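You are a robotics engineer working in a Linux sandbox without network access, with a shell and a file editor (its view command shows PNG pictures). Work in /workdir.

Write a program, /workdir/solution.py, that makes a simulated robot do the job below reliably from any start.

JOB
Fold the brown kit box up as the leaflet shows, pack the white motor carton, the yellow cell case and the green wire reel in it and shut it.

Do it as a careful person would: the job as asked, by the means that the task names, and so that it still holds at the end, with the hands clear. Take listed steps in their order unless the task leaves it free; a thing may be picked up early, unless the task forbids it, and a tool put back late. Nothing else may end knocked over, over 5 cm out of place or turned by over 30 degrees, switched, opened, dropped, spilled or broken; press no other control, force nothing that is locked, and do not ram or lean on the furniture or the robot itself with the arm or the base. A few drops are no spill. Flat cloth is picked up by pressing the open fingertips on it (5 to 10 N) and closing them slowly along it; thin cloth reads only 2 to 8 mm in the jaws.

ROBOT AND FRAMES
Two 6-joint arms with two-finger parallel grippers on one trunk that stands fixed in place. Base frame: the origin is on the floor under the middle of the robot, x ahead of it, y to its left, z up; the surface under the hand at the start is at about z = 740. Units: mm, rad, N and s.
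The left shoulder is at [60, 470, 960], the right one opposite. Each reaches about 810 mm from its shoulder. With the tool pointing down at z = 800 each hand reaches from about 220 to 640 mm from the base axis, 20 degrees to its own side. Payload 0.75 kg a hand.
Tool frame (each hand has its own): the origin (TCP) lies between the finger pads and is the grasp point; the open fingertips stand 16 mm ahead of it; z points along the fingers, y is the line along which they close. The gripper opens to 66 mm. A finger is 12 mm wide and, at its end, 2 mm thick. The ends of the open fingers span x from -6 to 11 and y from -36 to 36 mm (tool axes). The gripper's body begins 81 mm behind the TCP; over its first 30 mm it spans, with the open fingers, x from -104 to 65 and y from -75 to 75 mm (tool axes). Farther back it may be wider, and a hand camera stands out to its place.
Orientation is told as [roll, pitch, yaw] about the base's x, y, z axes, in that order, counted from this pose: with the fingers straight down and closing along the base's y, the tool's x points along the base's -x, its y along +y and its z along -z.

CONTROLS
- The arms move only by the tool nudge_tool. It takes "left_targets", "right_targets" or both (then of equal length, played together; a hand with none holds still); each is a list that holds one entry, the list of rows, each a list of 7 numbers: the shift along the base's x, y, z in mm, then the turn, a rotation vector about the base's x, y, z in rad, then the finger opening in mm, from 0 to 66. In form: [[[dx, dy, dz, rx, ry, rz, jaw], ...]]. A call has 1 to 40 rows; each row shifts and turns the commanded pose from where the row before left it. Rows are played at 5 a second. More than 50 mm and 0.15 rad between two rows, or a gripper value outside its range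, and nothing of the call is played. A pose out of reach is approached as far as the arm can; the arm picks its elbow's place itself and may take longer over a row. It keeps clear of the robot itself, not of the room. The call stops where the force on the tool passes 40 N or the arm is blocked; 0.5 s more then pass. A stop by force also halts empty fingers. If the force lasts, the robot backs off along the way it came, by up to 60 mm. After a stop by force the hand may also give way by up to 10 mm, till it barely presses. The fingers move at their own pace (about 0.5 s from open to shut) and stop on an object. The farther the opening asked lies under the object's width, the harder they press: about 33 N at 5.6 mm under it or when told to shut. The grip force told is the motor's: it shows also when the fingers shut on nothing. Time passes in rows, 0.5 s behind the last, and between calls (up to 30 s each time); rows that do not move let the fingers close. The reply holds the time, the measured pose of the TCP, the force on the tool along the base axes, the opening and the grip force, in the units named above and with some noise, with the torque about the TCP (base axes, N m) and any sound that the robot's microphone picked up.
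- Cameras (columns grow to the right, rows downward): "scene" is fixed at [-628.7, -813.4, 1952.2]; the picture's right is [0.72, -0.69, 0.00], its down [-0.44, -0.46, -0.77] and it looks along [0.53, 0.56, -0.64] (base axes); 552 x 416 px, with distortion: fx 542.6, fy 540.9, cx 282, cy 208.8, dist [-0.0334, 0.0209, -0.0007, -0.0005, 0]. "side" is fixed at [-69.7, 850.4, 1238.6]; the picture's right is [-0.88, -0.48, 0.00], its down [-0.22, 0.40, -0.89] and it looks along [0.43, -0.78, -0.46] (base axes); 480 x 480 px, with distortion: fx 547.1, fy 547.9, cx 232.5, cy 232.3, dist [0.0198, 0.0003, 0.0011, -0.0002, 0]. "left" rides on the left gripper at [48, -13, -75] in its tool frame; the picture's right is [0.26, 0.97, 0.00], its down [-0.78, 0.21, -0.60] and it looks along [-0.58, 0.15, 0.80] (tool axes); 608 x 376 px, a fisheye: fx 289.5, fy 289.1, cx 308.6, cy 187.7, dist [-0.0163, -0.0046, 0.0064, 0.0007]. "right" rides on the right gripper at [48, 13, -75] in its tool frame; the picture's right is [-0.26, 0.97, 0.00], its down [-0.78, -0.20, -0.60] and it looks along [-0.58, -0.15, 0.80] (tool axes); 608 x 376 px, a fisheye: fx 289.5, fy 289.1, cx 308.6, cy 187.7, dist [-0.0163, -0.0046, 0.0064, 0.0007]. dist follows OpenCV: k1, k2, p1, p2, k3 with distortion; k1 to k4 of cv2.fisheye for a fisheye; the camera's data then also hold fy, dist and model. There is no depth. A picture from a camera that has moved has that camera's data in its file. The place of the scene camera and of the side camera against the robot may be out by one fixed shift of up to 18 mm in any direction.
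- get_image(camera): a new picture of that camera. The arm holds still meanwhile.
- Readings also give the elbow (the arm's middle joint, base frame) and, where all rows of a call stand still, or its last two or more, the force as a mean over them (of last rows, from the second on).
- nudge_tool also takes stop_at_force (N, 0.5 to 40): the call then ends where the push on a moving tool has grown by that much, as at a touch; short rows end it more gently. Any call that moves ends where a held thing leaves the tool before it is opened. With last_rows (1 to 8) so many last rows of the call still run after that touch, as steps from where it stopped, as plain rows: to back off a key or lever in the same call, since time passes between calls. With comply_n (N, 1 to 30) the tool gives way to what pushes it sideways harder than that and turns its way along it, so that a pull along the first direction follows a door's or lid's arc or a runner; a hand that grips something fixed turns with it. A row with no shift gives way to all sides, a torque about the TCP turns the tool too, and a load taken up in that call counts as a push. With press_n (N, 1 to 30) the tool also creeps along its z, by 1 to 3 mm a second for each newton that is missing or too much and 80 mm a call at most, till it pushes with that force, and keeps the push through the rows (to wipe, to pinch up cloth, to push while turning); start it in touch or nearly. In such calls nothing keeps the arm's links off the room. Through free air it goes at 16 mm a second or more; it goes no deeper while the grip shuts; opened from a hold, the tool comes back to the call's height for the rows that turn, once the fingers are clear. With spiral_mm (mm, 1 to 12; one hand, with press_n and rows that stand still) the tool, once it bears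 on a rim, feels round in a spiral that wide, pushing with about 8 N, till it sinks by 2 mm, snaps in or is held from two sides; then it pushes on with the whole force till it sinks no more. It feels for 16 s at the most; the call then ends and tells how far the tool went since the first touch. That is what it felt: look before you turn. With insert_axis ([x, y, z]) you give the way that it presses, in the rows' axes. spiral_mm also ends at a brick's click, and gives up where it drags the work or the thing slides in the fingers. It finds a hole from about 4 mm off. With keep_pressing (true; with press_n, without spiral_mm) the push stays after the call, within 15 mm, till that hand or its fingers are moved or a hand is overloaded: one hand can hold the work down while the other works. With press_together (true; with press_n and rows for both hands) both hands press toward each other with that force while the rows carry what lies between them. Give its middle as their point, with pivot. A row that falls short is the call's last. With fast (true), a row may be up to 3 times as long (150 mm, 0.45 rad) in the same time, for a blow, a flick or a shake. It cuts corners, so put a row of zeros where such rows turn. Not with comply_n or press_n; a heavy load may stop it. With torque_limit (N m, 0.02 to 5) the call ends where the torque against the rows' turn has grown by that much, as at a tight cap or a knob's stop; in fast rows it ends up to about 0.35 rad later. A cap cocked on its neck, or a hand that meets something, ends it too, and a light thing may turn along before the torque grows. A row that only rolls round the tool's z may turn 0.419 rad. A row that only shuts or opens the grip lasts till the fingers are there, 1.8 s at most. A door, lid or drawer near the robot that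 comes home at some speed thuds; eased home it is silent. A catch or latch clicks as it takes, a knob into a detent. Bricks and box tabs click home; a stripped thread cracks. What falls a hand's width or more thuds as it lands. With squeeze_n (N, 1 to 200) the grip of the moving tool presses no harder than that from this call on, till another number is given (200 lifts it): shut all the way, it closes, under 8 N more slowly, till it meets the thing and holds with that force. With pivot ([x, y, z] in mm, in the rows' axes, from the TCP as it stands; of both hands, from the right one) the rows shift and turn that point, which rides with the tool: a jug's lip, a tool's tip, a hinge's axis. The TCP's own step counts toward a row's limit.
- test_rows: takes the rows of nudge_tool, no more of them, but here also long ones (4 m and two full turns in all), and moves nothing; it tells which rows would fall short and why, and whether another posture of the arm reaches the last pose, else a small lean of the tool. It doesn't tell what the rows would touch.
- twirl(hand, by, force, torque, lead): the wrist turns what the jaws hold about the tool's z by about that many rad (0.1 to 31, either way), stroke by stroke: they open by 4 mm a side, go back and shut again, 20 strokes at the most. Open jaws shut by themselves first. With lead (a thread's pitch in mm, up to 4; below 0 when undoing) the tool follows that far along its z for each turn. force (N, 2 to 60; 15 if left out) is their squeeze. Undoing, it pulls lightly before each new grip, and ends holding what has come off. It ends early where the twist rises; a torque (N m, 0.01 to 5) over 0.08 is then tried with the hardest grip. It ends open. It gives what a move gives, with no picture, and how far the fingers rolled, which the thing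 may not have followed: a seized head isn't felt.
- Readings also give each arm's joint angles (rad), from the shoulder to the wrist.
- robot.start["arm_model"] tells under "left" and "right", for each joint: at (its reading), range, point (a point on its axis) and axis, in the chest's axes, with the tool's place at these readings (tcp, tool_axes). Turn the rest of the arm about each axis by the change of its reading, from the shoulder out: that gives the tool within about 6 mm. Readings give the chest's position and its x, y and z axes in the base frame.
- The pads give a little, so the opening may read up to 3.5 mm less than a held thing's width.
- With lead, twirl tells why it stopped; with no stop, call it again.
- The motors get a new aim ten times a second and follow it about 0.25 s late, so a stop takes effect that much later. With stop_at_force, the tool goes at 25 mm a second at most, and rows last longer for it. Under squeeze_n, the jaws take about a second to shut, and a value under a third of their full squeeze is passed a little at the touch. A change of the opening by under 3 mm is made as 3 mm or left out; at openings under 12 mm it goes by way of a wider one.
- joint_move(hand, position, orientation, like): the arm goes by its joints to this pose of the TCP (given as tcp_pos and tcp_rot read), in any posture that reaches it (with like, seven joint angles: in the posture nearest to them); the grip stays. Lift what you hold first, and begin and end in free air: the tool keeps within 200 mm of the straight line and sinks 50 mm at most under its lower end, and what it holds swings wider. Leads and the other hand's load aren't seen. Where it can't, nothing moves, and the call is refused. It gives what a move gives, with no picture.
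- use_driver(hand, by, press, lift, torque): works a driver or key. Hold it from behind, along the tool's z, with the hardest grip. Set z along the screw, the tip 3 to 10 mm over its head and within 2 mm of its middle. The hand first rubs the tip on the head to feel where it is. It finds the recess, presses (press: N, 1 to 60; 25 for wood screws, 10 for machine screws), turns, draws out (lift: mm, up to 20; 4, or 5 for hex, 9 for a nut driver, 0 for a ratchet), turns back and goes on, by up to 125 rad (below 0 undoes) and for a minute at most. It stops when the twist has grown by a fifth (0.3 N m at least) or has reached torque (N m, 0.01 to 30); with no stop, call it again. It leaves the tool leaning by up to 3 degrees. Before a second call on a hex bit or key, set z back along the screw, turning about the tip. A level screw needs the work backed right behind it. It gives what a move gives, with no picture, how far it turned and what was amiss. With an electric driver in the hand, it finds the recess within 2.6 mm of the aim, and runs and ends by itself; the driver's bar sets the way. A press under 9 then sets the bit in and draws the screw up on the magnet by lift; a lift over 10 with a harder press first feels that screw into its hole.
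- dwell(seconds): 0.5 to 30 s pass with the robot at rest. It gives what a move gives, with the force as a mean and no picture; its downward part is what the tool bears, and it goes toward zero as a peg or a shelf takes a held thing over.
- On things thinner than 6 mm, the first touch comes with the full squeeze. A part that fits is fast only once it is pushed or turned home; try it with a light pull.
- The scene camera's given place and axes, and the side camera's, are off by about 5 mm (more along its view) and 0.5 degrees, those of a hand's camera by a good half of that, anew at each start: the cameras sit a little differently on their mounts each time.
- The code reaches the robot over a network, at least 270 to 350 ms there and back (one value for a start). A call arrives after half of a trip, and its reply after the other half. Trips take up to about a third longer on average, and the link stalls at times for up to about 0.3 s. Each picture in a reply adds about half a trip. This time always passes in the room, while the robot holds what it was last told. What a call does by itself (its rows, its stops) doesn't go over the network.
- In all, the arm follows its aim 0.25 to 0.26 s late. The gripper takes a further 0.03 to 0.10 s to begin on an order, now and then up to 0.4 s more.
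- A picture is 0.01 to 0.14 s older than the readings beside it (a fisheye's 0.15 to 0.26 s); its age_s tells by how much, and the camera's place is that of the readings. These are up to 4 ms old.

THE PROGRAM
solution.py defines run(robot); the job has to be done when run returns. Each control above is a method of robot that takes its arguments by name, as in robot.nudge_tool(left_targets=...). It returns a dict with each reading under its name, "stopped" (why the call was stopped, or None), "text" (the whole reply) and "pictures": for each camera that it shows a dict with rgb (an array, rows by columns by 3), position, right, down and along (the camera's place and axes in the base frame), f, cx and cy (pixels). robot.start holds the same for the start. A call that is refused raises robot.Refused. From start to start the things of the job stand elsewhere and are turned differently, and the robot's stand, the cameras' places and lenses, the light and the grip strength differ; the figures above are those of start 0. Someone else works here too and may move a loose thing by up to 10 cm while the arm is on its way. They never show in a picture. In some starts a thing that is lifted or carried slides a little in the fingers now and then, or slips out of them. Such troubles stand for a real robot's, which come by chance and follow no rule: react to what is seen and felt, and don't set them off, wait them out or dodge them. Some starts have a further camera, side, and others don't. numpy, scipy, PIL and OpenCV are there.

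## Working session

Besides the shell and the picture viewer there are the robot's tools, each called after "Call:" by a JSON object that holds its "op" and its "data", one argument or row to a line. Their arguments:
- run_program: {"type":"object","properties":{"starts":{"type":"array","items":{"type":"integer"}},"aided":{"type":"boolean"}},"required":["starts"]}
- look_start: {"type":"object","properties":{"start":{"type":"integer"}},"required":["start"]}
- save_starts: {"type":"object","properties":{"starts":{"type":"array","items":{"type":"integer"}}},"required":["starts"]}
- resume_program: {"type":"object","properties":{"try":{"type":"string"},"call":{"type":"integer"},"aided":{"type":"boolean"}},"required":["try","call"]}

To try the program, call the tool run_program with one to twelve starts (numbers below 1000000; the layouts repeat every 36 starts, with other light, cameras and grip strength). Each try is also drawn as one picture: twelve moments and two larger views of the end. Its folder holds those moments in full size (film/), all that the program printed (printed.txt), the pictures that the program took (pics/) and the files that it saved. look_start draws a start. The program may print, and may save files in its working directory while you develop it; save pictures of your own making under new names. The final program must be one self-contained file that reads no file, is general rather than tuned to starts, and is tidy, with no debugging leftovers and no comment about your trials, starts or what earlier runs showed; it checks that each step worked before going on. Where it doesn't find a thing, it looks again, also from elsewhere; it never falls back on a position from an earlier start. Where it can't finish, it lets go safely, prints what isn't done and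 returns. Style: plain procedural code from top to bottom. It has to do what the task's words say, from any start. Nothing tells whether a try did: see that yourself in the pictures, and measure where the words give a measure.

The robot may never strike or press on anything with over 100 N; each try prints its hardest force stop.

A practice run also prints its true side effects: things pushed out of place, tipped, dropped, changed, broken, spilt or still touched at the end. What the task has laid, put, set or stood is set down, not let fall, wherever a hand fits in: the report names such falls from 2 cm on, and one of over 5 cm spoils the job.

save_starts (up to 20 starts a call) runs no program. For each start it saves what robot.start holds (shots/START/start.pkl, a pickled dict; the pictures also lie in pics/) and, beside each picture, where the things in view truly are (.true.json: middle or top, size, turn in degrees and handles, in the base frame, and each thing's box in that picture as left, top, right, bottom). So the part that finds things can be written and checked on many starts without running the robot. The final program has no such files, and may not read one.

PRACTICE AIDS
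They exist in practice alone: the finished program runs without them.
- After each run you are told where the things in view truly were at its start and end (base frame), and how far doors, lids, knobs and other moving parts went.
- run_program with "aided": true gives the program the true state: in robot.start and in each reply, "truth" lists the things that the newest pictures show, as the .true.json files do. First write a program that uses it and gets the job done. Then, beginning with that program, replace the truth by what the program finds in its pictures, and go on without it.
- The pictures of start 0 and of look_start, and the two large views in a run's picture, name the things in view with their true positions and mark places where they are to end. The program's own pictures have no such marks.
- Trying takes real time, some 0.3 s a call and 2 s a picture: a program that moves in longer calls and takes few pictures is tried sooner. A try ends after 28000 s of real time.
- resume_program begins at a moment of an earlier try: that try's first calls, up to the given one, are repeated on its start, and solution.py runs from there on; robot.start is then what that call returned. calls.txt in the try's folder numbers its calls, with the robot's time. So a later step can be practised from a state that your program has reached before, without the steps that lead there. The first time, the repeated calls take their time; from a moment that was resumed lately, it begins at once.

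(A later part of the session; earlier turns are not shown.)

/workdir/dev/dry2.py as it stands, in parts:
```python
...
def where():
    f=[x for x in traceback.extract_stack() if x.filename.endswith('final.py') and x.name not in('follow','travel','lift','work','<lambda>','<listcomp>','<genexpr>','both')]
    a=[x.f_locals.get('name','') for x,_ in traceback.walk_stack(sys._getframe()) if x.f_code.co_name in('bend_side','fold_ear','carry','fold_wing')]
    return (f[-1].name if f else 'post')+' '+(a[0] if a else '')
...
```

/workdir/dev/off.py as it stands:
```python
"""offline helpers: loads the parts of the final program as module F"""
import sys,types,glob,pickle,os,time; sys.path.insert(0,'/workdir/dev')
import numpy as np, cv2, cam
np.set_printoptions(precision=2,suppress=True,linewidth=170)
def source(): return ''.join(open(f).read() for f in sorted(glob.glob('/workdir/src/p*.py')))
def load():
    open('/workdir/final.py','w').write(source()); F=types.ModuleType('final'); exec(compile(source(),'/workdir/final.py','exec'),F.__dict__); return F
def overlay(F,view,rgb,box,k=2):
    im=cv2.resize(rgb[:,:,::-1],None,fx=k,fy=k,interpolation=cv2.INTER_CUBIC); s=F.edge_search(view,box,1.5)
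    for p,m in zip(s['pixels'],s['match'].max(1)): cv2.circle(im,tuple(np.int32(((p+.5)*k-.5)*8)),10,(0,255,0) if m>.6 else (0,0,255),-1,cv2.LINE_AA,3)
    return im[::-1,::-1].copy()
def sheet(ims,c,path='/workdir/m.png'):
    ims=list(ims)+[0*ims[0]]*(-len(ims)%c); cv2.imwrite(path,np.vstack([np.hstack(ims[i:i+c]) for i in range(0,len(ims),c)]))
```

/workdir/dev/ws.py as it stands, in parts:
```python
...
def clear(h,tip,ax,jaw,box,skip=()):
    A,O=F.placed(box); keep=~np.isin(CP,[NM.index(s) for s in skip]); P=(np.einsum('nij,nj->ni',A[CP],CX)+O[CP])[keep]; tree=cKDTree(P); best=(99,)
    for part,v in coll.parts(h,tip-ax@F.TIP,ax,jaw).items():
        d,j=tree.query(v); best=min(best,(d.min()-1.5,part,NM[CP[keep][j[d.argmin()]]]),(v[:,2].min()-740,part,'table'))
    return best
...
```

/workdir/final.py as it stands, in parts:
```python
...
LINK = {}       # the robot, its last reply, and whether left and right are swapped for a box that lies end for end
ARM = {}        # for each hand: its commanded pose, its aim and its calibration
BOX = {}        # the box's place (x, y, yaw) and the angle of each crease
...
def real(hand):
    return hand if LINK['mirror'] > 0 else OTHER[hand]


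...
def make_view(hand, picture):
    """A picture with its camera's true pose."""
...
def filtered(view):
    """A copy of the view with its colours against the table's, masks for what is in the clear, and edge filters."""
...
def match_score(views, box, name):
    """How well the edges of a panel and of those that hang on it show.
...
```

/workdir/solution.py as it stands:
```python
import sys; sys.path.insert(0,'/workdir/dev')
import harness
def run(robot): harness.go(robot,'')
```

```bash
cd /workdir; cp good_149.py solution.py; cat > dev/flaplook.py <<'EOF'
import sys,pickle,glob,copy; sys.path.insert(0,'/workdir/dev')
import numpy as np, cv2, off
F=off.load()
def cases(pattern):
    for d in sorted(glob.glob('/workdir/runs/'+pattern+'/rec.pkl')):
        rec=pickle.load(open(d,'rb'))
        for i,x in enumerate(rec):
            if x['kind']=='look' and 'flap' in x['changed']:
                pics=[]
                for y in rec[:i][::-1]:
                    if y['kind'] in('look','mark'): break
                    if y['kind']=='pic': pics.insert(0,y)
                yield d.split('/')[-2],rec,x,pics
if __name__=='__main__':
    for name,rec,x,pics in cases(sys.argv[1]):
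        print(name,x['n'],len(pics),'seen',round(x['after']['flap']),'true',round(x['true']['flap']),'flap' in x['fresh'])
EOF
python dev/flaplook.py '1[345]*'; sed -n '/^def take_picture/,/^def both_pictures/p' final.py; sed -n '/^def match_score/,/^def likely_folds/p' final.py | head -8; grep -n "^def " dev/off.py
```

```text
130_start12 501 29 seen 94 true 12 True
131_start12 503 30 seen 91 true 96 True
132_start1 471 4 seen 89 true 94 True
132_start12 473 4 seen 93 true 97 True
132_start24 464 4 seen 93 true 95 True
132_start33 455 4 seen 92 true 12 True
132_start35 497 4 seen 12 true 14 True
132_start35 534 4 seen 95 true 100 True
132_start9 577 4 seen 91 true 96 True
133_start33 527 42 seen 92 true 13 True
135_start33 442 6 seen 3 true 1 True
135_start33 473 6 seen 92 true 98 True
140_start14 588 6 seen 91 true 96 True
140_start17 444 6 seen 91 true 96 True
140_start2 456 6 seen 90 true 95 True
140_start20 576 6 seen 94 true 98 True
140_start28 491 6 seen 94 true 94 True
140_start33 497 6 seen 91 true 97 True
140_start35 530 6 seen 95 true 96 True
140_start5 563 6 seen 91 true 95 True
142_start74 446 6 seen 97 true 98 True
142_start76 469 6 seen 30 true 29 True
142_start79 526 6 seen 26 true 27 True
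142_start80 470 6 seen 30 true 29 True
144_start76 527 36 seen 99 true 100 True
145_start79 526 6 seen 91 true 94 True
146_start80 470 6 seen 94 true 95 True
147_start76 471 6 seen 96 true 98 True
148_start74 446 6 seen 96 true 96 True
154_start118 653 6 seen 86 true 19 True
def take_picture(hand):
    return make_view(hand, call('get_image', camera=real(hand))['pictures'][real(hand)])


# ---------------------------------------------------------------- the box as a model of hinged panels

def cut_blank():
    """For each panel: parent, hinge point, hinge axis, outline, and its edges (o free, h hinge, c cut, - unused)."""
    panels = {
        'base': (None, None, None, [(86.5, -91.5), (86.5, 91.5), (-86.5, 91.5), (-86.5, -91.5)], '----'),
        'front': ('base', (0, -91.5), (-1, 0), [(87.5, -91.5), (-87.5, -91.5), (-87.5, -140.5), (87.5, -140.5)],
                  'hc-c'),
        'top': ('front', (0, -140.5), (-1, 0), [(83, -140.5), (-83, -140.5), (-83, -147.4), (83, -147.4)], '----'),
        'inner': ('top', (0, -147.4), (-1, 0),
                  [(83, -147.4), (-83, -147.4), (-80, -193), (-64, -193), (-63, -196), (-31, -196), (-30, -193),
                   (30, -193), (31, -196), (63, -196), (64, -193), (80, -193)], '-oo-o-o-o-oo'),
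        'back': ('base', (0, 91.5), (1, 0), [(-87.5, 91.5), (87.5, 91.5), (87.5, 140.6), (-87.5, 140.6)], 'hc-c'),
        'lid': ('back', (0, 140.6), (1, 0), [(-82, 140.2), (82, 140.2), (82, 313.5), (-82, 313.5)], 'h---'),
        'flap': ('lid', (0, 313.5), (1, 0), [(-76, 313.5), (76, 313.5), (66, 353.7), (-66, 353.7)], 'hooo')}
    for s, end in ((1, '+'), (-1, '-')):
        for name, parent, point, axis, outline, edges in (
                ('side', 'base', (86.5, 0), (0, -1), [(86.5, 88), (86.5, -88), (135.5, -88), (135.5, 88)], 'h-o-'),
                ('front ear', 'side' + end, (0, -88), (-1, 0),
                 [(133.5, -87.3), (89.5, -87.3), (89.5, -147.5), (122.5, -147.5), (133.5, -127)], 'hcooo'),
                ('back ear', 'side' + end, (0, 88), (1, 0),
                 [(89.5, 88), (134, 88), (134, 126), (122.5, 144.5), (89.5, 144.5)], 'hoooc'),
                ('wing', 'lid', (82, 0), (0, -1),
                 [(82, 304), (82, 147), (95, 151), (110.5, 167.5), (122.5, 190), (122.5, 293)], 'h-oooo')):
            outline = [(s * x, y) for x, y in outline]
            if s < 0:
                outline, edges = outline[1::-1] + outline[:1:-1], edges[0] + edges[:0:-1]
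            panels[name + end] = (parent, (s * point[0], point[1]), (axis[0], s * axis[1]), outline, edges)
    return panels


def edge_marks():
    """Points along the blank's edges: their panel, flat place, outward normal and kind of edge."""
    lines = [('top', (80, -147), (-80, -147), 'h'), ('front', (80, -140), (-80, -140), 'h'),
             ('base', (30, -84.6), (64, -84.6), 'c'), ('base', (-64, -84.6), (-30, -84.6), 'c')]
    for name, (_, _, _, outline, edges) in PANELS.items():
        lines += [(name, a, b, kind) for a, b, kind in zip(outline, outline[1:] + outline[:1], edges) if kind != '-']
    marks = []
    for name, a, b, kind in lines:
        along = np.subtract(b, a)
        count = max(1, int(np.linalg.norm(along) / 8))
        marks += [(list(PANELS).index(name), np.r_[a + along * (i + 0.5) / count, 0],
                   unit([along[1], -along[0], 0]), kind) for i in range(count)]
    return [np.array(column) for column in zip(*marks)]


def panel_map():
    """The flat blank at 1 mm a cell, about cell (400, 400): each cell holds its panel's number, or 255."""
    cells = np.full((800, 800), 255, np.uint8)
    for number, panel in enumerate(PANELS.values()):
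        cv2.fillPoly(cells, [np.int32(np.round(panel[3])) + 400], number)
    return cells


PANELS = cut_blank()
MARK_PANEL, MARK_AT, MARK_OUT, MARK_KIND = edge_marks()
PANEL_MAP = panel_map()


def placed(box):
    """For each panel the rotation and the shift that take its flat middle plane to the base frame."""
    tilted = turn('x', box.get('roll', 0)) @ turn('y', box.get('pitch', 0))
    frames = {'base': (tilted @ turn('z', box['yaw']), np.array([box['x'], box['y'], TABLE + 1.5 + box.get('z', 0)]))}
    for name, (parent, point, axis, _, _) in list(PANELS.items())[1:]:
        axes, origin = frames[parent]
        fold, point = rotation(np.r_[axis, 0] * np.radians(box.get(name, 0))), np.r_[point, 0]
        frames[name] = axes @ fold, origin + axes @ (point - fold @ point)
    return [np.array(column) for column in zip(*frames.values())]


def world(point):
    return turn('z', BOX['yaw']) @ np.asarray(point, float) + [BOX['x'], BOX['y'], TABLE]


def turned(axes):
    return turn('z', BOX['yaw']) @ axes


def local(point, box=BOX):
    return (point - np.array([box['x'], box['y'], TABLE])) @ turn('z', box['yaw'])


# ---------------------------------------------------------------- pictures

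def nominal_mount(hand):
    """The camera's place and axes in the tool frame; in the mirrored world its axes are mirrored too."""
    real = SIDE[hand] * LINK['mirror']
    flip = np.diag([1, LINK['mirror'], 1])
    return flip @ [48.2, -12.85 * real, -75.1], flip @ turn('z', 90 - 14.85 * real) @ turn('x', -36.62)


def camera_pose(hand, q, calibration):
    """Where the camera truly is: the calibration holds six joint offsets and the mount's shift and turn."""
    tcp, tool = forward(hand, q + calibration[:6])
    place, axes = nominal_mount(hand)
    return tcp + tool @ (place + calibration[6:9]), tool @ rotation(calibration[9:]) @ axes


def project(view, points):
    ray = (points - view['eye']) @ view['axes']
    radius = np.hypot(ray[..., 0], ray[..., 1]) + 1e-9
    angle = np.minimum(np.arctan2(radius, ray[..., 2]), 1.5)
    scale = angle * np.polyval(np.r_[view['dist'][::-1], 1], angle ** 2) / radius
    return ray[..., :2] * scale[..., None] * view['focal'] + view['centre']


def sample(image, pixels):
    """The image at these pixels; zero outside it."""
    grid = np.float32(pixels).reshape(len(pixels), -1, 2)
    return cv2.remap(image, grid, None, cv2.INTER_LINEAR).reshape(pixels.shape[:-1] + image.shape[2:])


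def table_points(xs, ys, z=TABLE):
    return np.stack(np.meshgrid(xs, ys, [z], indexing='ij'), -1)[:, :, 0]


def make_view(hand, picture):
    """A picture with its camera's true pose."""
    flip = np.diag([1, LINK['mirror'], 1])
    place, axes = nominal_mount(hand)
    tool = flip @ np.array([picture['right'], picture['down'], picture['along']]).T @ axes.T
    q = inverse(hand, flip @ picture['position'] - tool @ place, tool, ARM[hand]['q'])
    eye, axes = camera_pose(hand, q, ARM[hand]['calibration'])
    return {'hand': hand, 'q': q, 'eye': eye, 'axes': axes, 'rgb': picture['rgb'], 'dist': np.array(picture['dist']),
            'focal': (picture['f'], picture['fy']), 'centre': (picture['cx'], picture['cy'])}


def filtered(view):
    """A copy of the view with its colours against the table's, masks for what is in the clear, and edge filters."""
    def derivative(image, blur, dx, dy):
        return cv2.Sobel(cv2.GaussianBlur(image, (0, 0), blur), -1, dx, dy, ksize=3) / (8 if dx + dy == 1 else 4)

    arm, logs = ARM[view['hand']], np.log(np.float32(view['rgb']) + 4)
    red, green, blue = cv2.split(cv2.GaussianBlur(logs, (0, 0), 0.9))
    colours = np.dstack([(red + green + blue) / 3, red - blue, red + blue - 2 * green])
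    if 'table' not in arm:
        seen = sample(colours, project(view, table_points(np.arange(300, 560, 8), np.arange(-460, 500, 8))))
        arm['table'] = np.median(seen[seen[..., 0] > np.percentile(seen[..., 0], 98) - 0.7], 0)
    light, warmth, hue = cv2.split(np.float32(colours - arm['table']))

    arm['brightest'] = np.maximum(arm['brightest'], light + warmth)     # what has always been dark is the gripper
    clear = cv2.erode(np.float32(arm['brightest'] > -0.9), np.ones((9, 9)), borderValue=0)
    brown = np.float32((np.abs(warmth) < 0.22) & (light > -1.1))
    brown = cv2.erode(cv2.morphologyEx(brown, cv2.MORPH_CLOSE, np.ones((7, 7))), np.ones((9, 9))) * clear

    grey = logs.mean(2)
    slopes = np.dstack([derivative(image, blur, *order) for image, blur in ((grey, 0.8), (hue, 1.3))
                        for order in ((1, 0), (0, 1))])
    return {**view, 'light': light, 'warmth': warmth, 'hue': hue, 'clear': clear, 'brown': brown, 'slopes': slopes,
            'steepest': cv2.dilate(np.hypot(*cv2.split(slopes)[:2]), np.ones((7, 7))),
            'bends': np.dstack([derivative(grey, 1.2, *order) for order in ((2, 0), (1, 1), (0, 2))])}


# ---------------------------------------------------------------- finding the box in pictures

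def visible_marks(view, box):
    """The edge marks that no panel hides: their numbers, their places on their panels, and whether they lie flat."""
    axes, origins = placed(box)
    own = axes[MARK_PANEL]
    points = np.einsum('nij,nj->ni', own, MARK_AT) + origins[MARK_PANEL]
    to_eye = np.einsum('nji,nj->ni', own, view['eye'] - points)
    flat = (np.einsum('nj,j->n', own[:, :, 2], axes[0, :, 2]) > 0.995) & (points[:, 2] < origins[0, 2] + 25)
    fold = np.array([box.get(name, 0) for name in PANELS])[MARK_PANEL]
    face = np.sign(to_eye[:, 2])
    outline = (MARK_KIND == 'o') | (MARK_KIND == 'c') & ~flat
    spots = MARK_AT.copy()
    spots[:, 2] = face * np.where(outline & ((to_eye * MARK_OUT).sum(1) > 0), -1.0, 1.5)
    inside = (MARK_KIND == 'h') & (face > 0)
    spots -= MARK_OUT * (inside * 1.5 * np.tan(np.radians(np.clip(fold, 0, 110)) / 2))[:, None]
    spots += MARK_OUT * ((MARK_KIND == 'c') & flat & (MARK_PANEL > 0))[:, None]
    points = np.einsum('nij,nj->ni', own, spots) + origins[MARK_PANEL]
    eyes = np.einsum('pji,pj->pi', axes, view['eye'] - origins)[:, None]
    ends = np.einsum('pji,pnj->pni', axes, points - origins[:, None])
    share = eyes[..., 2:] / (eyes[..., 2:] - ends[..., 2:] + 1e-9)
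    cells = np.clip(eyes + share * (ends - eyes) + 400.5, 0, 799).astype(int)
    numbers = np.arange(len(PANELS))[:, None]
    hidden = (PANEL_MAP[cells[..., 1], cells[..., 0]] == numbers) & (numbers != MARK_PANEL)
    hidden &= (share[..., 0] > 0) & (share[..., 0] < 1)
    keep = np.flatnonzero(~hidden.any(0))
    return keep, spots[keep], flat[keep], np.abs(unit(to_eye)[keep, 2])


def mark_pixels(view, frames, keep, spots):
    axes, origins = frames
    return project(view, np.einsum('nij,nj->ni', axes[MARK_PANEL[keep]], spots) + origins[MARK_PANEL[keep]])


def edge_search(view, box, reach):
    """How much the picture looks like each mark's edge, at steps of up to reach pixels across that edge."""
    keep, spots, flat, facing = visible_marks(view, box)
    upright = 'z' not in box
    frames, out, kind = placed(box), MARK_OUT[keep], MARK_KIND[keep][:, None]
    pixels = mark_pixels(view, frames, keep, spots)
    along = mark_pixels(view, frames, keep, spots + np.cross([0, 0, 1], out)) - pixels
    across = unit(along[:, ::-1] * [1, -1])
    across *= np.where(((mark_pixels(view, frames, keep, spots + out) - pixels) * across).sum(1) < 0, -1, 1)[:, None]
    steps = np.arange(-reach, reach + 0.1, 0.5 if reach < 10 else 1.0)
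    line = pixels[:, None] + steps[:, None] * across[:, None]
    patch = line[:, :, None] + np.linspace(-4, 4, 5)[:, None] * along[:, None, None]
    slopes, bends = sample(view['slopes'], patch).mean(2), sample(view['bends'], patch).mean(2)
    nx, ny = across[:, :1], across[:, 1:]
    step = (slopes[..., 0] * nx + slopes[..., 1] * ny) / 0.04
    steepest = sample(view['steepest'], patch).mean(2) / 0.04 + 1e-6
    hue = -(slopes[..., 2] * nx + slopes[..., 3] * ny) / 0.011
    groove = (bends[..., 0] * nx * nx + 2 * bends[..., 1] * nx * ny + bends[..., 2] * ny * ny) / 0.01
    lying = np.where(kind == 'o', 0.5 * np.minimum(np.abs(step), 1.6) + 0.7 * np.clip(hue, -1, 1)
                     + 0.2 * np.clip(step, -1, 1), np.clip(groove / np.where(kind == 'h', 1, 2.5), -1, 1.3))
    lying *= np.where(kind == 'o', np.clip(2.5 / steepest, 0, 1) ** 2, 1)
    raised = np.minimum(0.6 * np.log2(1 + np.abs(step)), 1.4) * np.clip(np.abs(step) / steepest / 0.7, 0, 1) ** 2
    raised = np.maximum(raised, np.clip(groove / 2, 0, 1.4) * np.clip(3 / steepest, 0, 1) ** 2)
    match = np.where(flat[:, None] | (kind == 'h'), np.maximum(lying, 0.7 * raised * upright), raised)
    valid = sample(view['clear' if upright else 'brown'], line) > 0.9
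    use = (valid.mean(1) > 0.5) & (np.linalg.norm(along, axis=1) > 0.25)
    return {'keep': keep[use], 'spots': spots[use], 'pixels': pixels[use], 'across': across[use], 'steps': steps,
            'match': (match * valid)[use], 'flat': flat[use], 'facing': facing[use]}


def fit_box(views, box, spread, reaches=(12, 6, 3)):
    """Draws the model's edges onto the pictures'. spread tells which of the box's numbers may change, and how far.

    Returns the box, the information matrix of those numbers, and how many marks found their edge of how many in view.
    """
    names, prior = list(spread), np.array(list(spread.values()), float) ** -2
    first = np.array([box.get(name, 0.0) for name in names])
    values = first.copy()

    def with_values(numbers):
        return {**box, **dict(zip(names, numbers))}

    for reach in reaches:
        searches = [edge_search(view, with_values(values), reach) for view in views]
        match, steps = np.concatenate([s['match'] for s in searches]), searches[0]['steps']

        def shifts(numbers):
            frames = placed(with_values(numbers))
            moved = [mark_pixels(view, frames, s['keep'], s['spots']) - s['pixels'] for view, s in zip(views, searches)]
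            return np.concatenate([(by * s['across']).sum(1) for by, s in zip(moved, searches)])

        slope = np.array([shifts(values + 0.1 * e) / 0.1 for e in np.eye(len(names))]).T
        liking = np.exp(4 * np.minimum(match, 1.1) + 1.5 * match) * (match > 0.15)
        move = np.zeros(len(names))
        for width in np.repeat([0.55 * reach, 0.4 * reach, 0.3 * reach], 3):
            miss = steps - (slope @ move)[:, None]
            weights = liking * np.exp(-0.5 * (miss / width) ** 2)
            total = weights.sum(1) + 1e-9
            sure = total / (total + 12 * width / (steps[1] - steps[0]))
            mean = (weights * miss).sum(1) / total
            variance = (weights * miss ** 2).sum(1) / total - mean ** 2
            trust = sure / (0.15 * variance + 0.25 + (0.25 * width) ** 2)
            information = slope.T @ (trust[:, None] * slope)
            move += np.linalg.solve(information + np.diag(prior),
                                    slope.T @ (trust * mean) - prior * (values + move - first))
        values = values + move
    return with_values(values), information, sure.sum(), len(sure)


def blank_guesses(views):
    """Likely places of the flat blank, which is a shade darker and less yellow than the table; the best first."""
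    xs, ys = np.arange(-160, 1000, 5), np.arange(-700, 760, 5)
    grid = table_points(xs, ys)
    card, weight = 0, 0.05
    for view in views:
        pixels = project(view, grid)
        known = sample(view['brown'], pixels)
        shade = sample(cv2.GaussianBlur(view['hue'] / 0.08 - view['light'] / 0.2, (0, 0), 1), pixels) * known
        shade -= cv2.GaussianBlur(shade, (0, 0), 7) / (cv2.GaussianBlur(known, (0, 0), 7) + 1e-3)
        share = known * (400 / np.linalg.norm(grid - view['eye'], axis=-1)) ** 4
        card, weight = card + share * np.clip(shade, -0.3, 0.3), weight + share
    blank = np.float32(PANEL_MAP < 255)
    for x, y, _ in MARK_AT[MARK_KIND != 'o']:
        cv2.circle(blank, (int(x) + 400, int(y) + 400), 5, 1.7, -1)
    blank = cv2.GaussianBlur(blank, (0, 0), 6) - cv2.GaussianBlur(blank, (0, 0), 35)
    around = table_points(np.arange(-400, 401, 5), np.arange(-400, 401, 5), 0)
    peaks = []
    for yaw in range(0, 360, 3):
        shape = sample(blank, (around @ turn('z', yaw))[..., :2] + 400)
        _, score, _, (column, row) = cv2.minMaxLoc(cv2.matchTemplate(np.float32(card / weight), shape, cv2.TM_CCORR))
        peaks.append((score, xs[row] + 400.0, ys[column] + 400.0, float(yaw)))
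    guesses = []
    for _, x, y, yaw in sorted(peaks, reverse=True):
        if all(abs(wrapped(yaw - other['yaw'])) > 12 for other in guesses):
            guesses.append({'x': x, 'y': y, 'yaw': yaw})
    return guesses[:5]


def blank_in_view(view, box):
    """The flat blank's full pose as one camera sees it, which takes in that camera's own error."""
    spread = {'x': 30, 'y': 30, 'z': 12, 'roll': 3, 'pitch': 3, 'yaw': 5}
    starts = [box] + [{**box, key: box[key] + shift} for key in 'xy' for shift in (14, -14)]
    return max((fit_box([view], start, spread, (22, 12, 6, 3)) for start in starts), key=lambda fit: fit[2])


# ---------------------------------------------------------------- finding the items in pictures

ITEMS = {'motor carton': (78, 36, 30), 'cell case': (74, 42, 22), 'wire reel': (54, 54, 28)}


def likeness(view, name):
    """For each pixel: above zero where it has one of the item's colours, below zero where it is table or card."""
    light, warmth, hue = view['light'], view['warmth'], view['hue']
    yellow = binary_fill_holes((warmth > 0.25) & (hue < -0.25))     # the cell case with its label
    green = (hue < -0.3) & (warmth < -0.3)
    blue = (warmth < -0.8) & ~green
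    pale = (warmth < -0.2) & (light > -0.9) & ~green & ~blue
    brown = (warmth >= -0.2) & ~yellow & (light > -1.5)
    worth = {'wire reel': (-1, 1.5, -2, 1), 'motor carton': (-1, -1, 1.5, 1), 'cell case': (1.3, -1, -1, 0)}[name]
    return np.float32(np.dot(np.dstack([yellow, green, blue, pale]), worth) - brown) * view['clear']


def item_score(view, like, name, pose, floor):
    """How well an item at (x, y, yaw) would fill what has its colours, with table or card all round; 2 is perfect."""
    length, width, height = ITEMS[name]
    rim = np.array([heading(a) for a in range(0, 360, 20)]) if name == 'wire reel' else np.array(
        [(1, 1), (-1, 1), (-1, -1), (1, -1)])
    sums = []
    for margin in (0, 6):
        outline = rim * [length / 2 + margin, width / 2 + margin] @ turn('z', -pose[2])[:2, :2] + pose[:2]
        corners = np.concatenate([np.c_[outline, np.full(len(rim), floor + z)] for z in (0, height)])
        pixels = project(view, corners)
        (left, top), (right, bottom) = np.int32([pixels.min(0), pixels.max(0) + 2]).clip(0)
        hull, part = cv2.convexHull(np.int32((pixels - [left, top]) * 16)), like[top:bottom, left:right]
        inside = (part * cv2.fillConvexPoly(np.zeros_like(part), hull, 1, shift=4)).sum() if part.size else 0
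        sums.append(np.array([inside, cv2.contourArea(hull) / 256 + 1]))
    body, ring = sums[0], sums[1] - sums[0]
    return body[0] / body[1] - ring[0] / ring[1]


def find_item(view, name, near=(450, 0), within=620, floor=TABLE):
    """The item's best (x, y, yaw) within so far of a place, and its score."""
    like = likeness(filtered(view), name)
    grid = table_points(near[0] + np.arange(-within, within, 4), near[1] + np.arange(-within, within, 4), floor + 20)
    plan = sample(like, project(view, grid))
    blobs = cv2.GaussianBlur(plan, (0, 0), 4) - cv2.GaussianBlur(plan, (0, 0), 11) + 0.5 * cv2.blur(plan, (7, 7))
    blobs *= (np.abs(grid[..., 0] - 480) < 290) & (np.linalg.norm(grid - view['eye'], axis=-1) < 750)
    peaks = np.argwhere((blobs == cv2.dilate(blobs, np.ones((15, 15)))) & (blobs > 0.3))
    best = np.r_[near, 0], 0

    def score(pose):
        return item_score(view, like, name, pose, floor)

    for row, column in sorted(peaks.tolist(), key=lambda cell: -blobs[cell[0], cell[1]])[:5]:
        starts = product((-16, 0, 16), (-16, 0, 16), (0,) if name == 'wire reel' else range(0, 180, 20))
        pose = max((np.r_[grid[row, column, :2], 0] + start for start in starts), key=score)
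        for size in (10, 10, 6, 6, 4, 4, 2, 2, 1, 1, 0.5):
            for axis in turn('z', -pose[2]) * [size, size, 2 * size]:
                pose = max((pose, pose + axis, pose - axis), key=score)
        best = max(best, (pose, score(pose)), key=lambda found: found[1])
    return best


# ---------------------------------------------------------------- looking

def both_pictures(spots, toward, tilt, distance):
def match_score(views, box, name):
    """How well the edges of a panel and of those that hang on it show.

    Flat edges count less, as shadows look like them; so does a closed front wall, which the bare ears resemble.
    A side or ear near the angle that it was bent to has a head start, since the table's edge may pass for its edge.
    """
    family, score = [name], 12 * (('side' in name or 'ear' in name) and abs(box[name] - BOX[name]) < 12)
    for other, panel in PANELS.items():
5:def source(): return ''.join(open(f).read() for f in sorted(glob.glob('/workdir/src/p*.py')))
6:def load():
8:def overlay(F,view,rgb,box,k=2):
12:def sheet(ims,c,path='/workdir/m.png'):
```

```bash
cd /workdir; sed -n 8,16p dev/off.py; cat > dev/flapscore.py <<'EOF'
import sys; sys.path.insert(0,'/workdir/dev')
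from flaplook import *
def views_of(rec,pics):
    marks=[y for y in rec if y['kind']=='mark']; out=[]
    for y in pics:
        st=y['st']; F.LINK['mirror']=st['mirror']; F.ARM.clear(); F.ARM.update(copy.deepcopy(st['ARM']))
        for h in F.SIDE: F.ARM[h]['brightest']=marks[0]['bright'][h]
        hand=[h for h in F.SIDE if F.real(h)==y['cam']][0]
        out.append(F.filtered(F.make_view(hand,{**y['pic'],'rgb':cv2.imdecode(y['pic']['rgb'],1)})))
    return out
if __name__=='__main__':
  for name,rec,x,pics in cases(sys.argv[1]):
    if len(pics)<6: continue
    v=views_of(rec,pics[-6:]); F.BOX.clear(); F.BOX.update(x['before']); b=dict(x['after'])
    A=np.arange(0,104,3.); S=np.array([[F.match_score([w],{**b,'flap':a},'flap') for a in A] for w in v]); s=S.sum(0)
    lo=A<50; i=np.argmax(np.where(lo,s,-99)); j=np.argmax(np.where(A>80,s,-99))
    print(name,x['n'],'true',round(x['true']['flap']),'seen',round(b['flap']),f'low {A[i]:.0f}:{s[i]:.0f}',np.round(S[:,i]).astype(int),f'high {A[j]:.0f}:{s[j]:.0f}',np.round(S[:,j]).astype(int))
    if len(sys.argv)>2:
        off.sheet([off.overlay(F,w,w['rgb'],{**b,'flap':x['true']['flap']},1) for w in v],2)
EOF
python dev/flapscore.py '1[45]*'; python dev/flapscore.py '154*' 1
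```

```text
def overlay(F,view,rgb,box,k=2):
    im=cv2.resize(rgb[:,:,::-1],None,fx=k,fy=k,interpolation=cv2.INTER_CUBIC); s=F.edge_search(view,box,1.5)
    for p,m in zip(s['pixels'],s['match'].max(1)): cv2.circle(im,tuple(np.int32(((p+.5)*k-.5)*8)),10,(0,255,0) if m>.6 else (0,0,255),-1,cv2.LINE_AA,3)
    return im[::-1,::-1].copy()
def sheet(ims,c,path='/workdir/m.png'):
    ims=list(ims)+[0*ims[0]]*(-len(ims)%c); cv2.imwrite(path,np.vstack([np.hstack(ims[i:i+c]) for i in range(0,len(ims),c)]))
140_start14 588 true 96 seen 91 low 30:12 [1 3 6 2 0 0] high 96:60 [ 3 24  3 27  0  3]
140_start17 444 true 96 seen 91 low 33:6 [-1  2  5  1 -1  0] high 96:60 [ 3 26  3 26  0  1]
140_start2 456 true 95 seen 90 low 48:14 [0 1 3 4 6 0] high 96:57 [ 0 27  3 26  0  1]
140_start20 576 true 98 seen 94 low 42:6 [ 1  4 -2  4 -1  0] high 99:70 [ 4 28  4 32  0  2]
140_start28 491 true 94 seen 94 low 0:13 [ 1 -2 11  2  1  0] high 96:56 [ 1 30  1 18  0  6]
140_start33 497 true 97 seen 91 low 48:8 [0 3 0 2 3 0] high 93:57 [ 0 28  1 27  0  0]
140_start35 530 true 96 seen 95 low 0:19 [ 3  1 11  3  2 -2] high 99:56 [ 2 27  3 22  0  2]
140_start5 563 true 95 seen 91 low 33:17 [ 2  3 11  2 -1  0] high 96:70 [ 2 30  3 31  0  4]
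142_start74 446 true 98 seen 97 low 48:9 [-1  2  2  4  2  0] high 102:68 [ 3 27  5 28  0  4]
142_start76 469 true 29 seen 30 low 30:71 [ 1 18 26 17  8  1] high 102:41 [ 1 17  3 20  0  1]
142_start79 526 true 27 seen 26 low 27:71 [ 3 16 28 10 11  2] high 102:30 [ 2 15  2  9  0  2]
142_start80 470 true 29 seen 30 low 33:55 [ 2 11 25 10  4  3] high 99:26 [ 2 11  1 11  0  2]
144_start76 527 true 100 seen 99 low 15:-1 [ 1  0 -3  0  0  0] high 102:52 [ 3 30  5 13  0  2]
145_start79 526 true 94 seen 91 low 30:9 [ 1  2  7 -1  0  0] high 96:43 [ 2 18  2 17  0  4]
146_start80 470 true 95 seen 94 low 0:10 [ 0 -1  9  3  1 -1] high 99:57 [ 2 28  3 20  0  3]
147_start76 471 true 98 seen 96 low 48:0 [ 0  2 -7  2  3  0] high 99:47 [ 1 23  4 18  0  0]
148_start74 446 true 96 seen 96 low 0:10 [-1  0  6  4  1 -1] high 102:67 [ 3 26  5 28  0  5]
154_start118 653 true 19 seen 86 low 21:37 [ 4  1 23  1  3  5] high 102:48 [ 2 17  3 24  0  2]
154_start118 653 true 19 seen 86 low 21:37 [ 4  1 23  1  3  5] high 102:48 [ 2 17  3 24  0  2]
```

View /workdir/m.png

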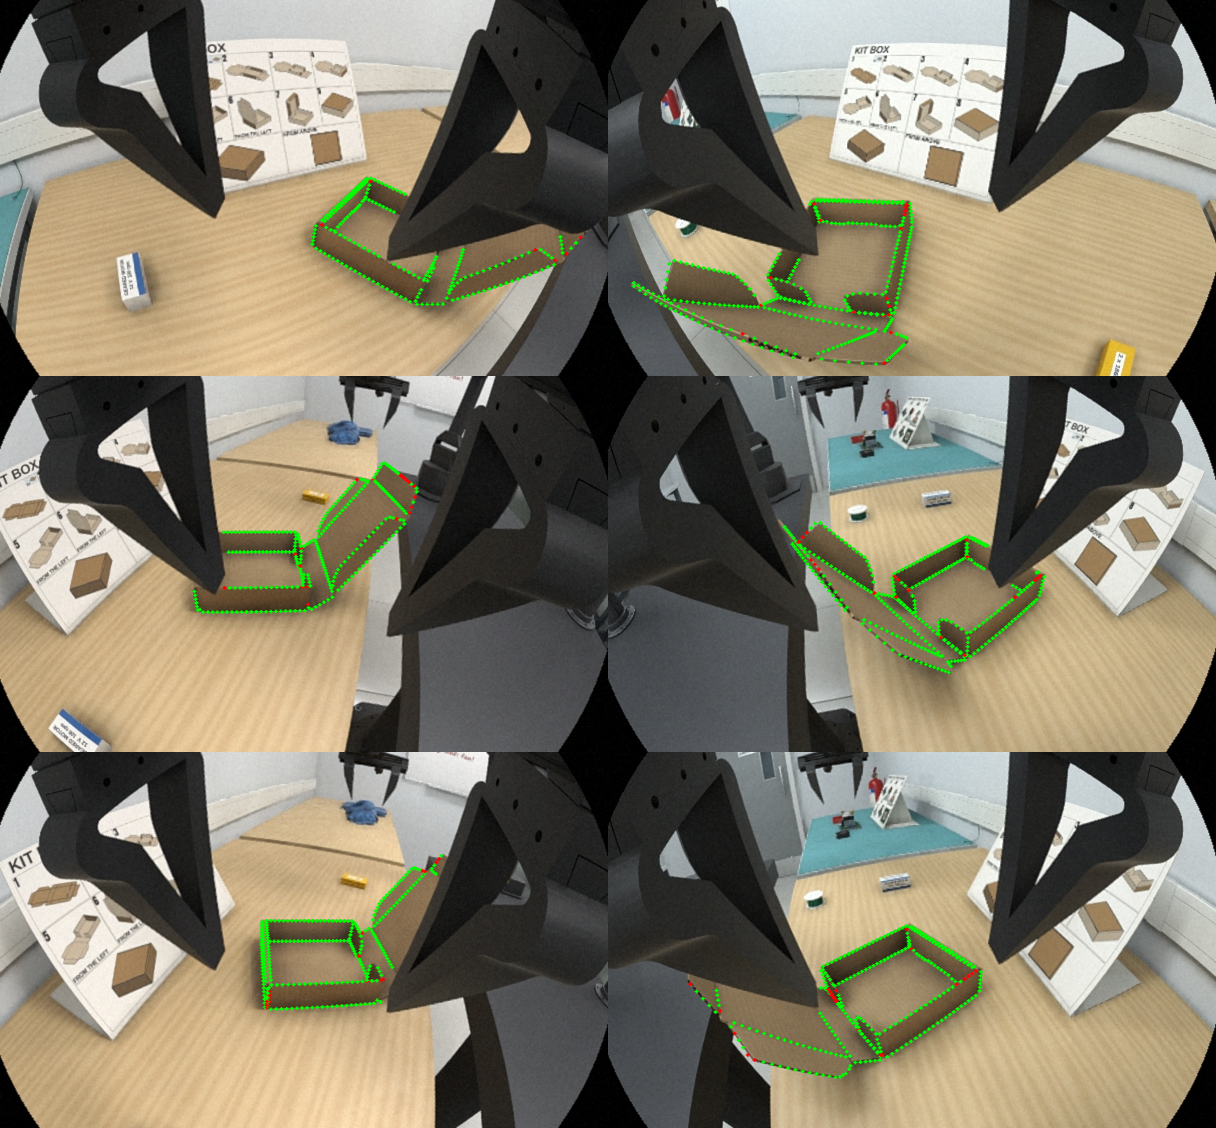

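```bash
cd /workdir; cmp solution.py good_149.py && echo same; ls src; wc -l src/*; grep -n "^def " final.py | wc -l; grep -n "^def " final.py
```

```text
same
p1_head.py
p2_move.py
p3_see.py
p4_find.py
p5_look.py
p6_fold.py
p7_pack.py
p8_run.py
  146 src/p1_head.py
  168 src/p2_move.py
  292 src/p3_see.py
   58 src/p4_find.py
  193 src/p5_look.py
  382 src/p6_fold.py
  211 src/p7_pack.py
  118 src/p8_run.py
 1568 total
117
37:def turn(axis, degrees):
43:def rotation(vector):
47:def rotvec(matrix):
51:def unit(v):
55:def heading(degrees):
59:def wrapped(degrees):
63:def lean(toward, tilt, roll=0):
68:def between(keys, steps):
75:def shoulder(hand):
79:def chain(hand, q):
94:def forward(hand, q):
98:def inverse(hand, tcp, axes, like=None):
117:def joint_torques(hand, q, force, at):
123:def weight(hand, q):
132:def comfortable(hand, tip, axes):
138:def eased(hand, tip, axes, pitch=1.09):
150:def call(control, **arguments):
158:def real(hand):
162:def joints(hand):
166:def gap(hand):
170:def tip_pose(hand, q):
176:def aim(hand):
180:def reset_command(hand):
186:def take_over(mirror):
194:def command_row(hand, tip, axes, jaw, push=(0, 0, 0), at=TIP):
218:def has_eased_off():
223:def follow(paths, **options):
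250:def straight(start, end, jaw, twist=0.1):
257:def swing(hand, start, end, jaw):
270:def correct_command(hand, before):
282:def travel(goals, height=845):
298:def lift(hand, rise=60, jaw=None):
305:def watching(hand, spot, toward, tilt, distance, roll=0):
312:def take_picture(hand):
318:def cut_blank():
347:def edge_marks():
362:def panel_map():
375:def placed(box):
386:def world(point):
390:def turned(axes):
394:def local(point, box=BOX):
400:def nominal_mount(hand):
407:def camera_pose(hand, q, calibration):
414:def project(view, points):
422:def sample(image, pixels):
428:def table_points(xs, ys, z=TABLE):
432:def make_view(hand, picture):
443:def filtered(view):
471:def visible_marks(view, box):
498:def mark_pixels(view, frames, keep, spots):
503:def edge_search(view, box, reach):
533:def fit_box(views, box, spread, reaches=(12, 6, 3)):
572:def blank_guesses(views):
601:def blank_in_view(view, box):
613:def likeness(view, name):
625:def item_score(view, like, name, pose, floor):
643:def find_item(view, name, near=(450, 0), within=620, floor=TABLE):
668:def both_pictures(spots, toward, tilt, distance):
673:def survey():
688:def fingertip_pixels(view, calibration):
695:def fingertips_seen(view):
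706:def apparent_pose(view, calibration, place):
714:def solve_calibration(views):
743:def calibrate():
770:def post(hand, toward=90, x=410):
775:def poses_between(start, goal, step=6):
782:def match_score(views, box, name):
799:def likely_folds(views, box, name):
817:def locate(views):
830:def look(*changed):
851:def glance(hand):
877:def pose(tip, axes, jaw, push=(0, 0, 0), at=TIP):
882:def fingertips(hand):
887:def lies_at(goal, within):
893:def drag_blank(goal):
921:def pin(hand, spot, leaning, force, level=3):
929:def start_flap(name):
961:def overbend(angle):
966:def bend_side(name, peak, attempt):
1003:def fold_ear(name, peak):
1027:def astride(inside, z, tilt, apart, inward=0, down=0, jaw=None):
1035:def pinch_wall(z):
1041:def press_tabs(y):
1070:def roll_front():
1108:def on_lid(back, lid, along, outside=0):
1114:def tipped(point, angle):
1119:def on_wall(grip, z=22, jaw=0, angle=0):
1125:def take_wall(grip, squeeze):
1134:def leave_wall(grip):
1138:def raise_lid():
1160:def at_lid(point, axes, jaw, push=(0, 0, 0)):
1166:def on_wing(name, along, slant, angle, radius, jaw):
1173:def pinch_wing(name, along, slant, angle, radius):
1184:def fold_wing(name, grip, peak):
1198:def fold_lid_flap(attempt):
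1229:def slide_tray(goal):
1243:def spot_item(views, name):
1251:def search_item(name):
1260:def grasp_plan(name, hand, place, goal, headings):
1276:def carry(name, goal, headings):
1313:def in_the_way(place):
1322:def free_spot(name, views):
1340:def clear_the_way(views):
1350:def unpacked():
1365:def pack():
1387:def lower_lid():
1418:def tuck_flap():
1437:def press_shut():
1454:def let_go():
1467:def work(what, done, step, changed=(), tries=3):
1482:def bring_to(place, within=10):
1492:def fold(place, what, done, step, changed, tries=4):
1497:def fold_side(name):
1510:def fold_tray():
1521:def fold_lid():
1534:def shut():
1556:def run(robot):
```

```bash
cd /workdir; sed -n 1,36p final.py; sed -n 766,876p final.py
```

```text
"""Fold the kit box, pack the motor carton, the cell case and the wire reel in it, and shut it.

Lengths are in mm, forces in N and the box's angles in degrees. The box frame has its origin under the middle of the
box's bottom, +Y toward the lid and z up from the table. The hand cameras do all the looking.
"""
from itertools import product

import cv2
import numpy as np
from scipy.ndimage import binary_fill_holes
from scipy.optimize import least_squares
from scipy.spatial.transform import Rotation

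TABLE = 740.0
SIDE = {'left': 1, 'right': -1}
OTHER = {'left': 'right', 'right': 'left'}
TIP = np.array([3.0, 0.0, 16.0])                        # midway between the fingertips, in the tool frame
JOINT_LOW = np.array([-3.04, -1.80, 0.05, -3.04, -1.82, -3.04])
JOINT_HIGH = np.array([3.02, 1.19, 3.07, 3.02, 2.16, 3.02])
STIFFNESS = np.array([130, 200, 600, 36, 100, 25.0])    # N m for each rad
SAG = np.array([0, 3, 1.55, 12.8, 8.1, 60]) / 1000      # rad for each N m of the arm's weight
DEAD_BAND = np.array([2.4, 7.6, 6.3, 1.75, 3.7, 3.4]) / 1000    # rad by which friction lets a joint trail its command
LOADED_BAND = np.array([0, 1.48, 0.17, 0, 0, 0]) / 1000         # and so much more for each N m that it bears

LINK = {}       # the robot, its last reply, and whether left and right are swapped for a box that lies end for end
ARM = {}        # for each hand: its commanded pose, its aim and its calibration
BOX = {}        # the box's place (x, y, yaw) and the angle of each crease
ITEM = {}       # for each item on the table: x, y, yaw


class Trouble(Exception):
    """A step did not work."""


# ---------------------------------------------------------------- geometry and kinematics

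            return views
    raise Trouble('the cameras could not be calibrated on the flat box')


def post(hand, toward=90, x=410):
    """Where a hand waits, out of the other's way and with the box in view."""
    return watching(hand, (x, 10 + 140 * SIDE[hand]), -toward * SIDE[hand], 18, 400)


def poses_between(start, goal, step=6):
    """The box's places along a slide to the goal."""
    shift = {'x': goal['x'] - start['x'], 'y': goal['y'] - start['y'], 'yaw': wrapped(goal['yaw'] - start['yaw'])}
    count = int((np.hypot(shift['x'], shift['y']) + 2 * abs(shift['yaw'])) / step) + 1
    return [{key: start[key] + k * shift[key] for key in shift} for k in np.linspace(0, 1, count + 1)[1:]]


def match_score(views, box, name):
    """How well the edges of a panel and of those that hang on it show.

    Flat edges count less, as shadows look like them; so does a closed front wall, which the bare ears resemble.
    A side or ear near the angle that it was bent to has a head start, since the table's edge may pass for its edge.
    """
    family, score = [name], 12 * (('side' in name or 'ear' in name) and abs(box[name] - BOX[name]) < 12)
    for other, panel in PANELS.items():
        family += [other] * (panel[0] in family)
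    own = np.isin(MARK_PANEL, [list(PANELS).index(member) for member in family])
    for view in views:
        search = edge_search(view, box, 1.5)
        matches = search['match'].max(1).clip(0, 1.4 - 0.4 * search['flat']) - 0.55
        score += matches @ (own[search['keep']] * np.minimum(search['facing'] / 0.25, 1) ** 2)
    return score * (0.4 if name == 'front' and box[name] > 80 else 1)


def likely_folds(views, box, name):
    """How a crease may stand; the front wall's three creases go together, as do back wall, lid and wings."""
    if name == 'front':
        names = 'front', 'top', 'inner'
        keys = [(0, 0, 0), (0, 1, 15), (15, 15, 40), (44, 52, 58), (52, 38, 78), (90, 86, 94)]
    elif name == 'back':
        names = 'back', 'lid', 'wing+', 'wing-'
        sprung = {(min(box['wing+'], most), min(box['wing-'], most)) for most in (25, 180)}
        keys = [(*key, *wings) for key in ((0, 0), (18, 8), (33, 12), (41, 16), (45, 28), (48, 40), (65, 42))
                for wings in sprung] + [(90, lid, 88, 88) for lid in (56, 71, 80, 90) if LINK['packed']]
    else:
        return [{**box, name: angle} for angle in np.arange(-48.0 if 'ear' in name else 0.0, 97, 3)]
    guesses = [{**box, **dict(zip(names, key))} for key in keys]
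    if name == 'back':      # a lid that stands elsewhere than thought draws the whole box aside
        guesses = [fit_box(views, guess, {'x': 10, 'y': 10}, (14, 7))[0] for guess in guesses]
    return [fit_box(views, guess, dict.fromkeys(names, 4), (10, 6, 3))[0] for guess in guesses]


def locate(views):
    """The box where it should be, else on its way there, else anywhere near; and the share of its edges that show."""
    steps = sorted(np.mgrid[-100:101:50, -100:101:50, -22:23:22].reshape(3, -1).T, key=np.linalg.norm)
    around = [{key: BOX[key] + change for key, change in zip(('x', 'y', 'yaw'), step)} for step in steps]
    best = BOX, 0
    for place in around[:1] + poses_between(BOX, LINK['seen'], 30) + around[1:]:
        box, _, found, count = fit_box(views, {**BOX, **place}, {'x': 20, 'y': 20, 'yaw': 6}, (24, 12, 6, 3))
        best = max(best, (box, found / (count + 10)), key=lambda fit: fit[1])
        if best[1] > 0.83:
            break
    return best


def look(*changed):
    """Sees the box from both sides and updates its place and its creases; the named creases may stand anyhow."""
    further = [(90, 290)] if 'flap' in changed else []  # the raised lid's flap stands close to the robot
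    for stands in ([(45,), *further, (90,)] if changed else [(90,)], [(20,), (60,), *further, (90,)]):
        views = []
        for stand in stands:
            travel({hand: post(hand, *stand) for hand in SIDE})
            views += [filtered(take_picture(hand)) for hand in SIDE]
        box = locate(views)[0]
        for name in changed:
            box = max(likely_folds(views, box, name), key=lambda guess: match_score(views, guess, name))
        creases = [name for name in list(PANELS)[1:] if box[name] != BOX[name] or name in (*changed, 'back')]
        spread = {'x': 10, 'y': 10, 'yaw': 3, **{name: 2 for name in creases if abs(box[name]) > 20}}
        box, _, found, count = fit_box(views, box, spread, (6, 3))
        if found > 0.75 * count:
            LINK['seen'] = dict(box)
            BOX.update(box)
            return
    raise Trouble('the box is not to be seen')


def glance(hand):
    """Corrects the box's place from where this hand stands."""
    box, _, found, count = fit_box([filtered(take_picture(hand))], BOX, {'x': 6, 'y': 6, 'yaw': 1}, (16, 8, 4, 3))
    if found < 0.7 * count:
        raise Trouble('the box is not where it was')
    BOX.update(box)


# ---------------------------------------------------------------- folding

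WORK = {'x': 408.0, 'y': 64.0, 'yaw': 180.0}        # where the side walls and the lid are raised
FRONT_WORK = {'x': 432.0, 'y': 42.0, 'yaw': 180.0}  # where the ears are folded and the front wall is rolled
LID_WORK = {'x': 420.0, 'y': -12.0, 'yaw': 116.0}   # where the raised lid's flap and wings are folded
TRAY = {'x': 454.0, 'y': 15.0, 'yaw': 90.0}         # where the tray is packed and shut, its lid toward the robot

# For each flap: the hand that bends it and its lean, a point of its crease, its outward heading, its length, and
# the place and the lean of the other hand, which holds the blank down.
FLAPS = {'side+': ('right', (-90, 4), (86.5, 56), 0, 49, (-60, -20), (90, 36, -50)),
         'side-': ('left', (90, 8), (-86.5, -66), 180, 49, (54, 10), (-90, 34, -45)),
         'inner': ('left', (180, 3), (0, -147.4), -90, 45.6, (0, 25), (-90, 35, -82))}

# The grips on the tray's walls: the hand, its place and its lean, and the wall's thickness.
GRIPS = {'upright': ('left', (50, -88), (180, 4), 10), 'front': ('left', (50, -88), (180, 26), 10),
         'side+': ('left', (86.5, -30), (-90, 20), 3), 'side-': ('right', (-86.5, -30), (-90, 20), 3)}
```

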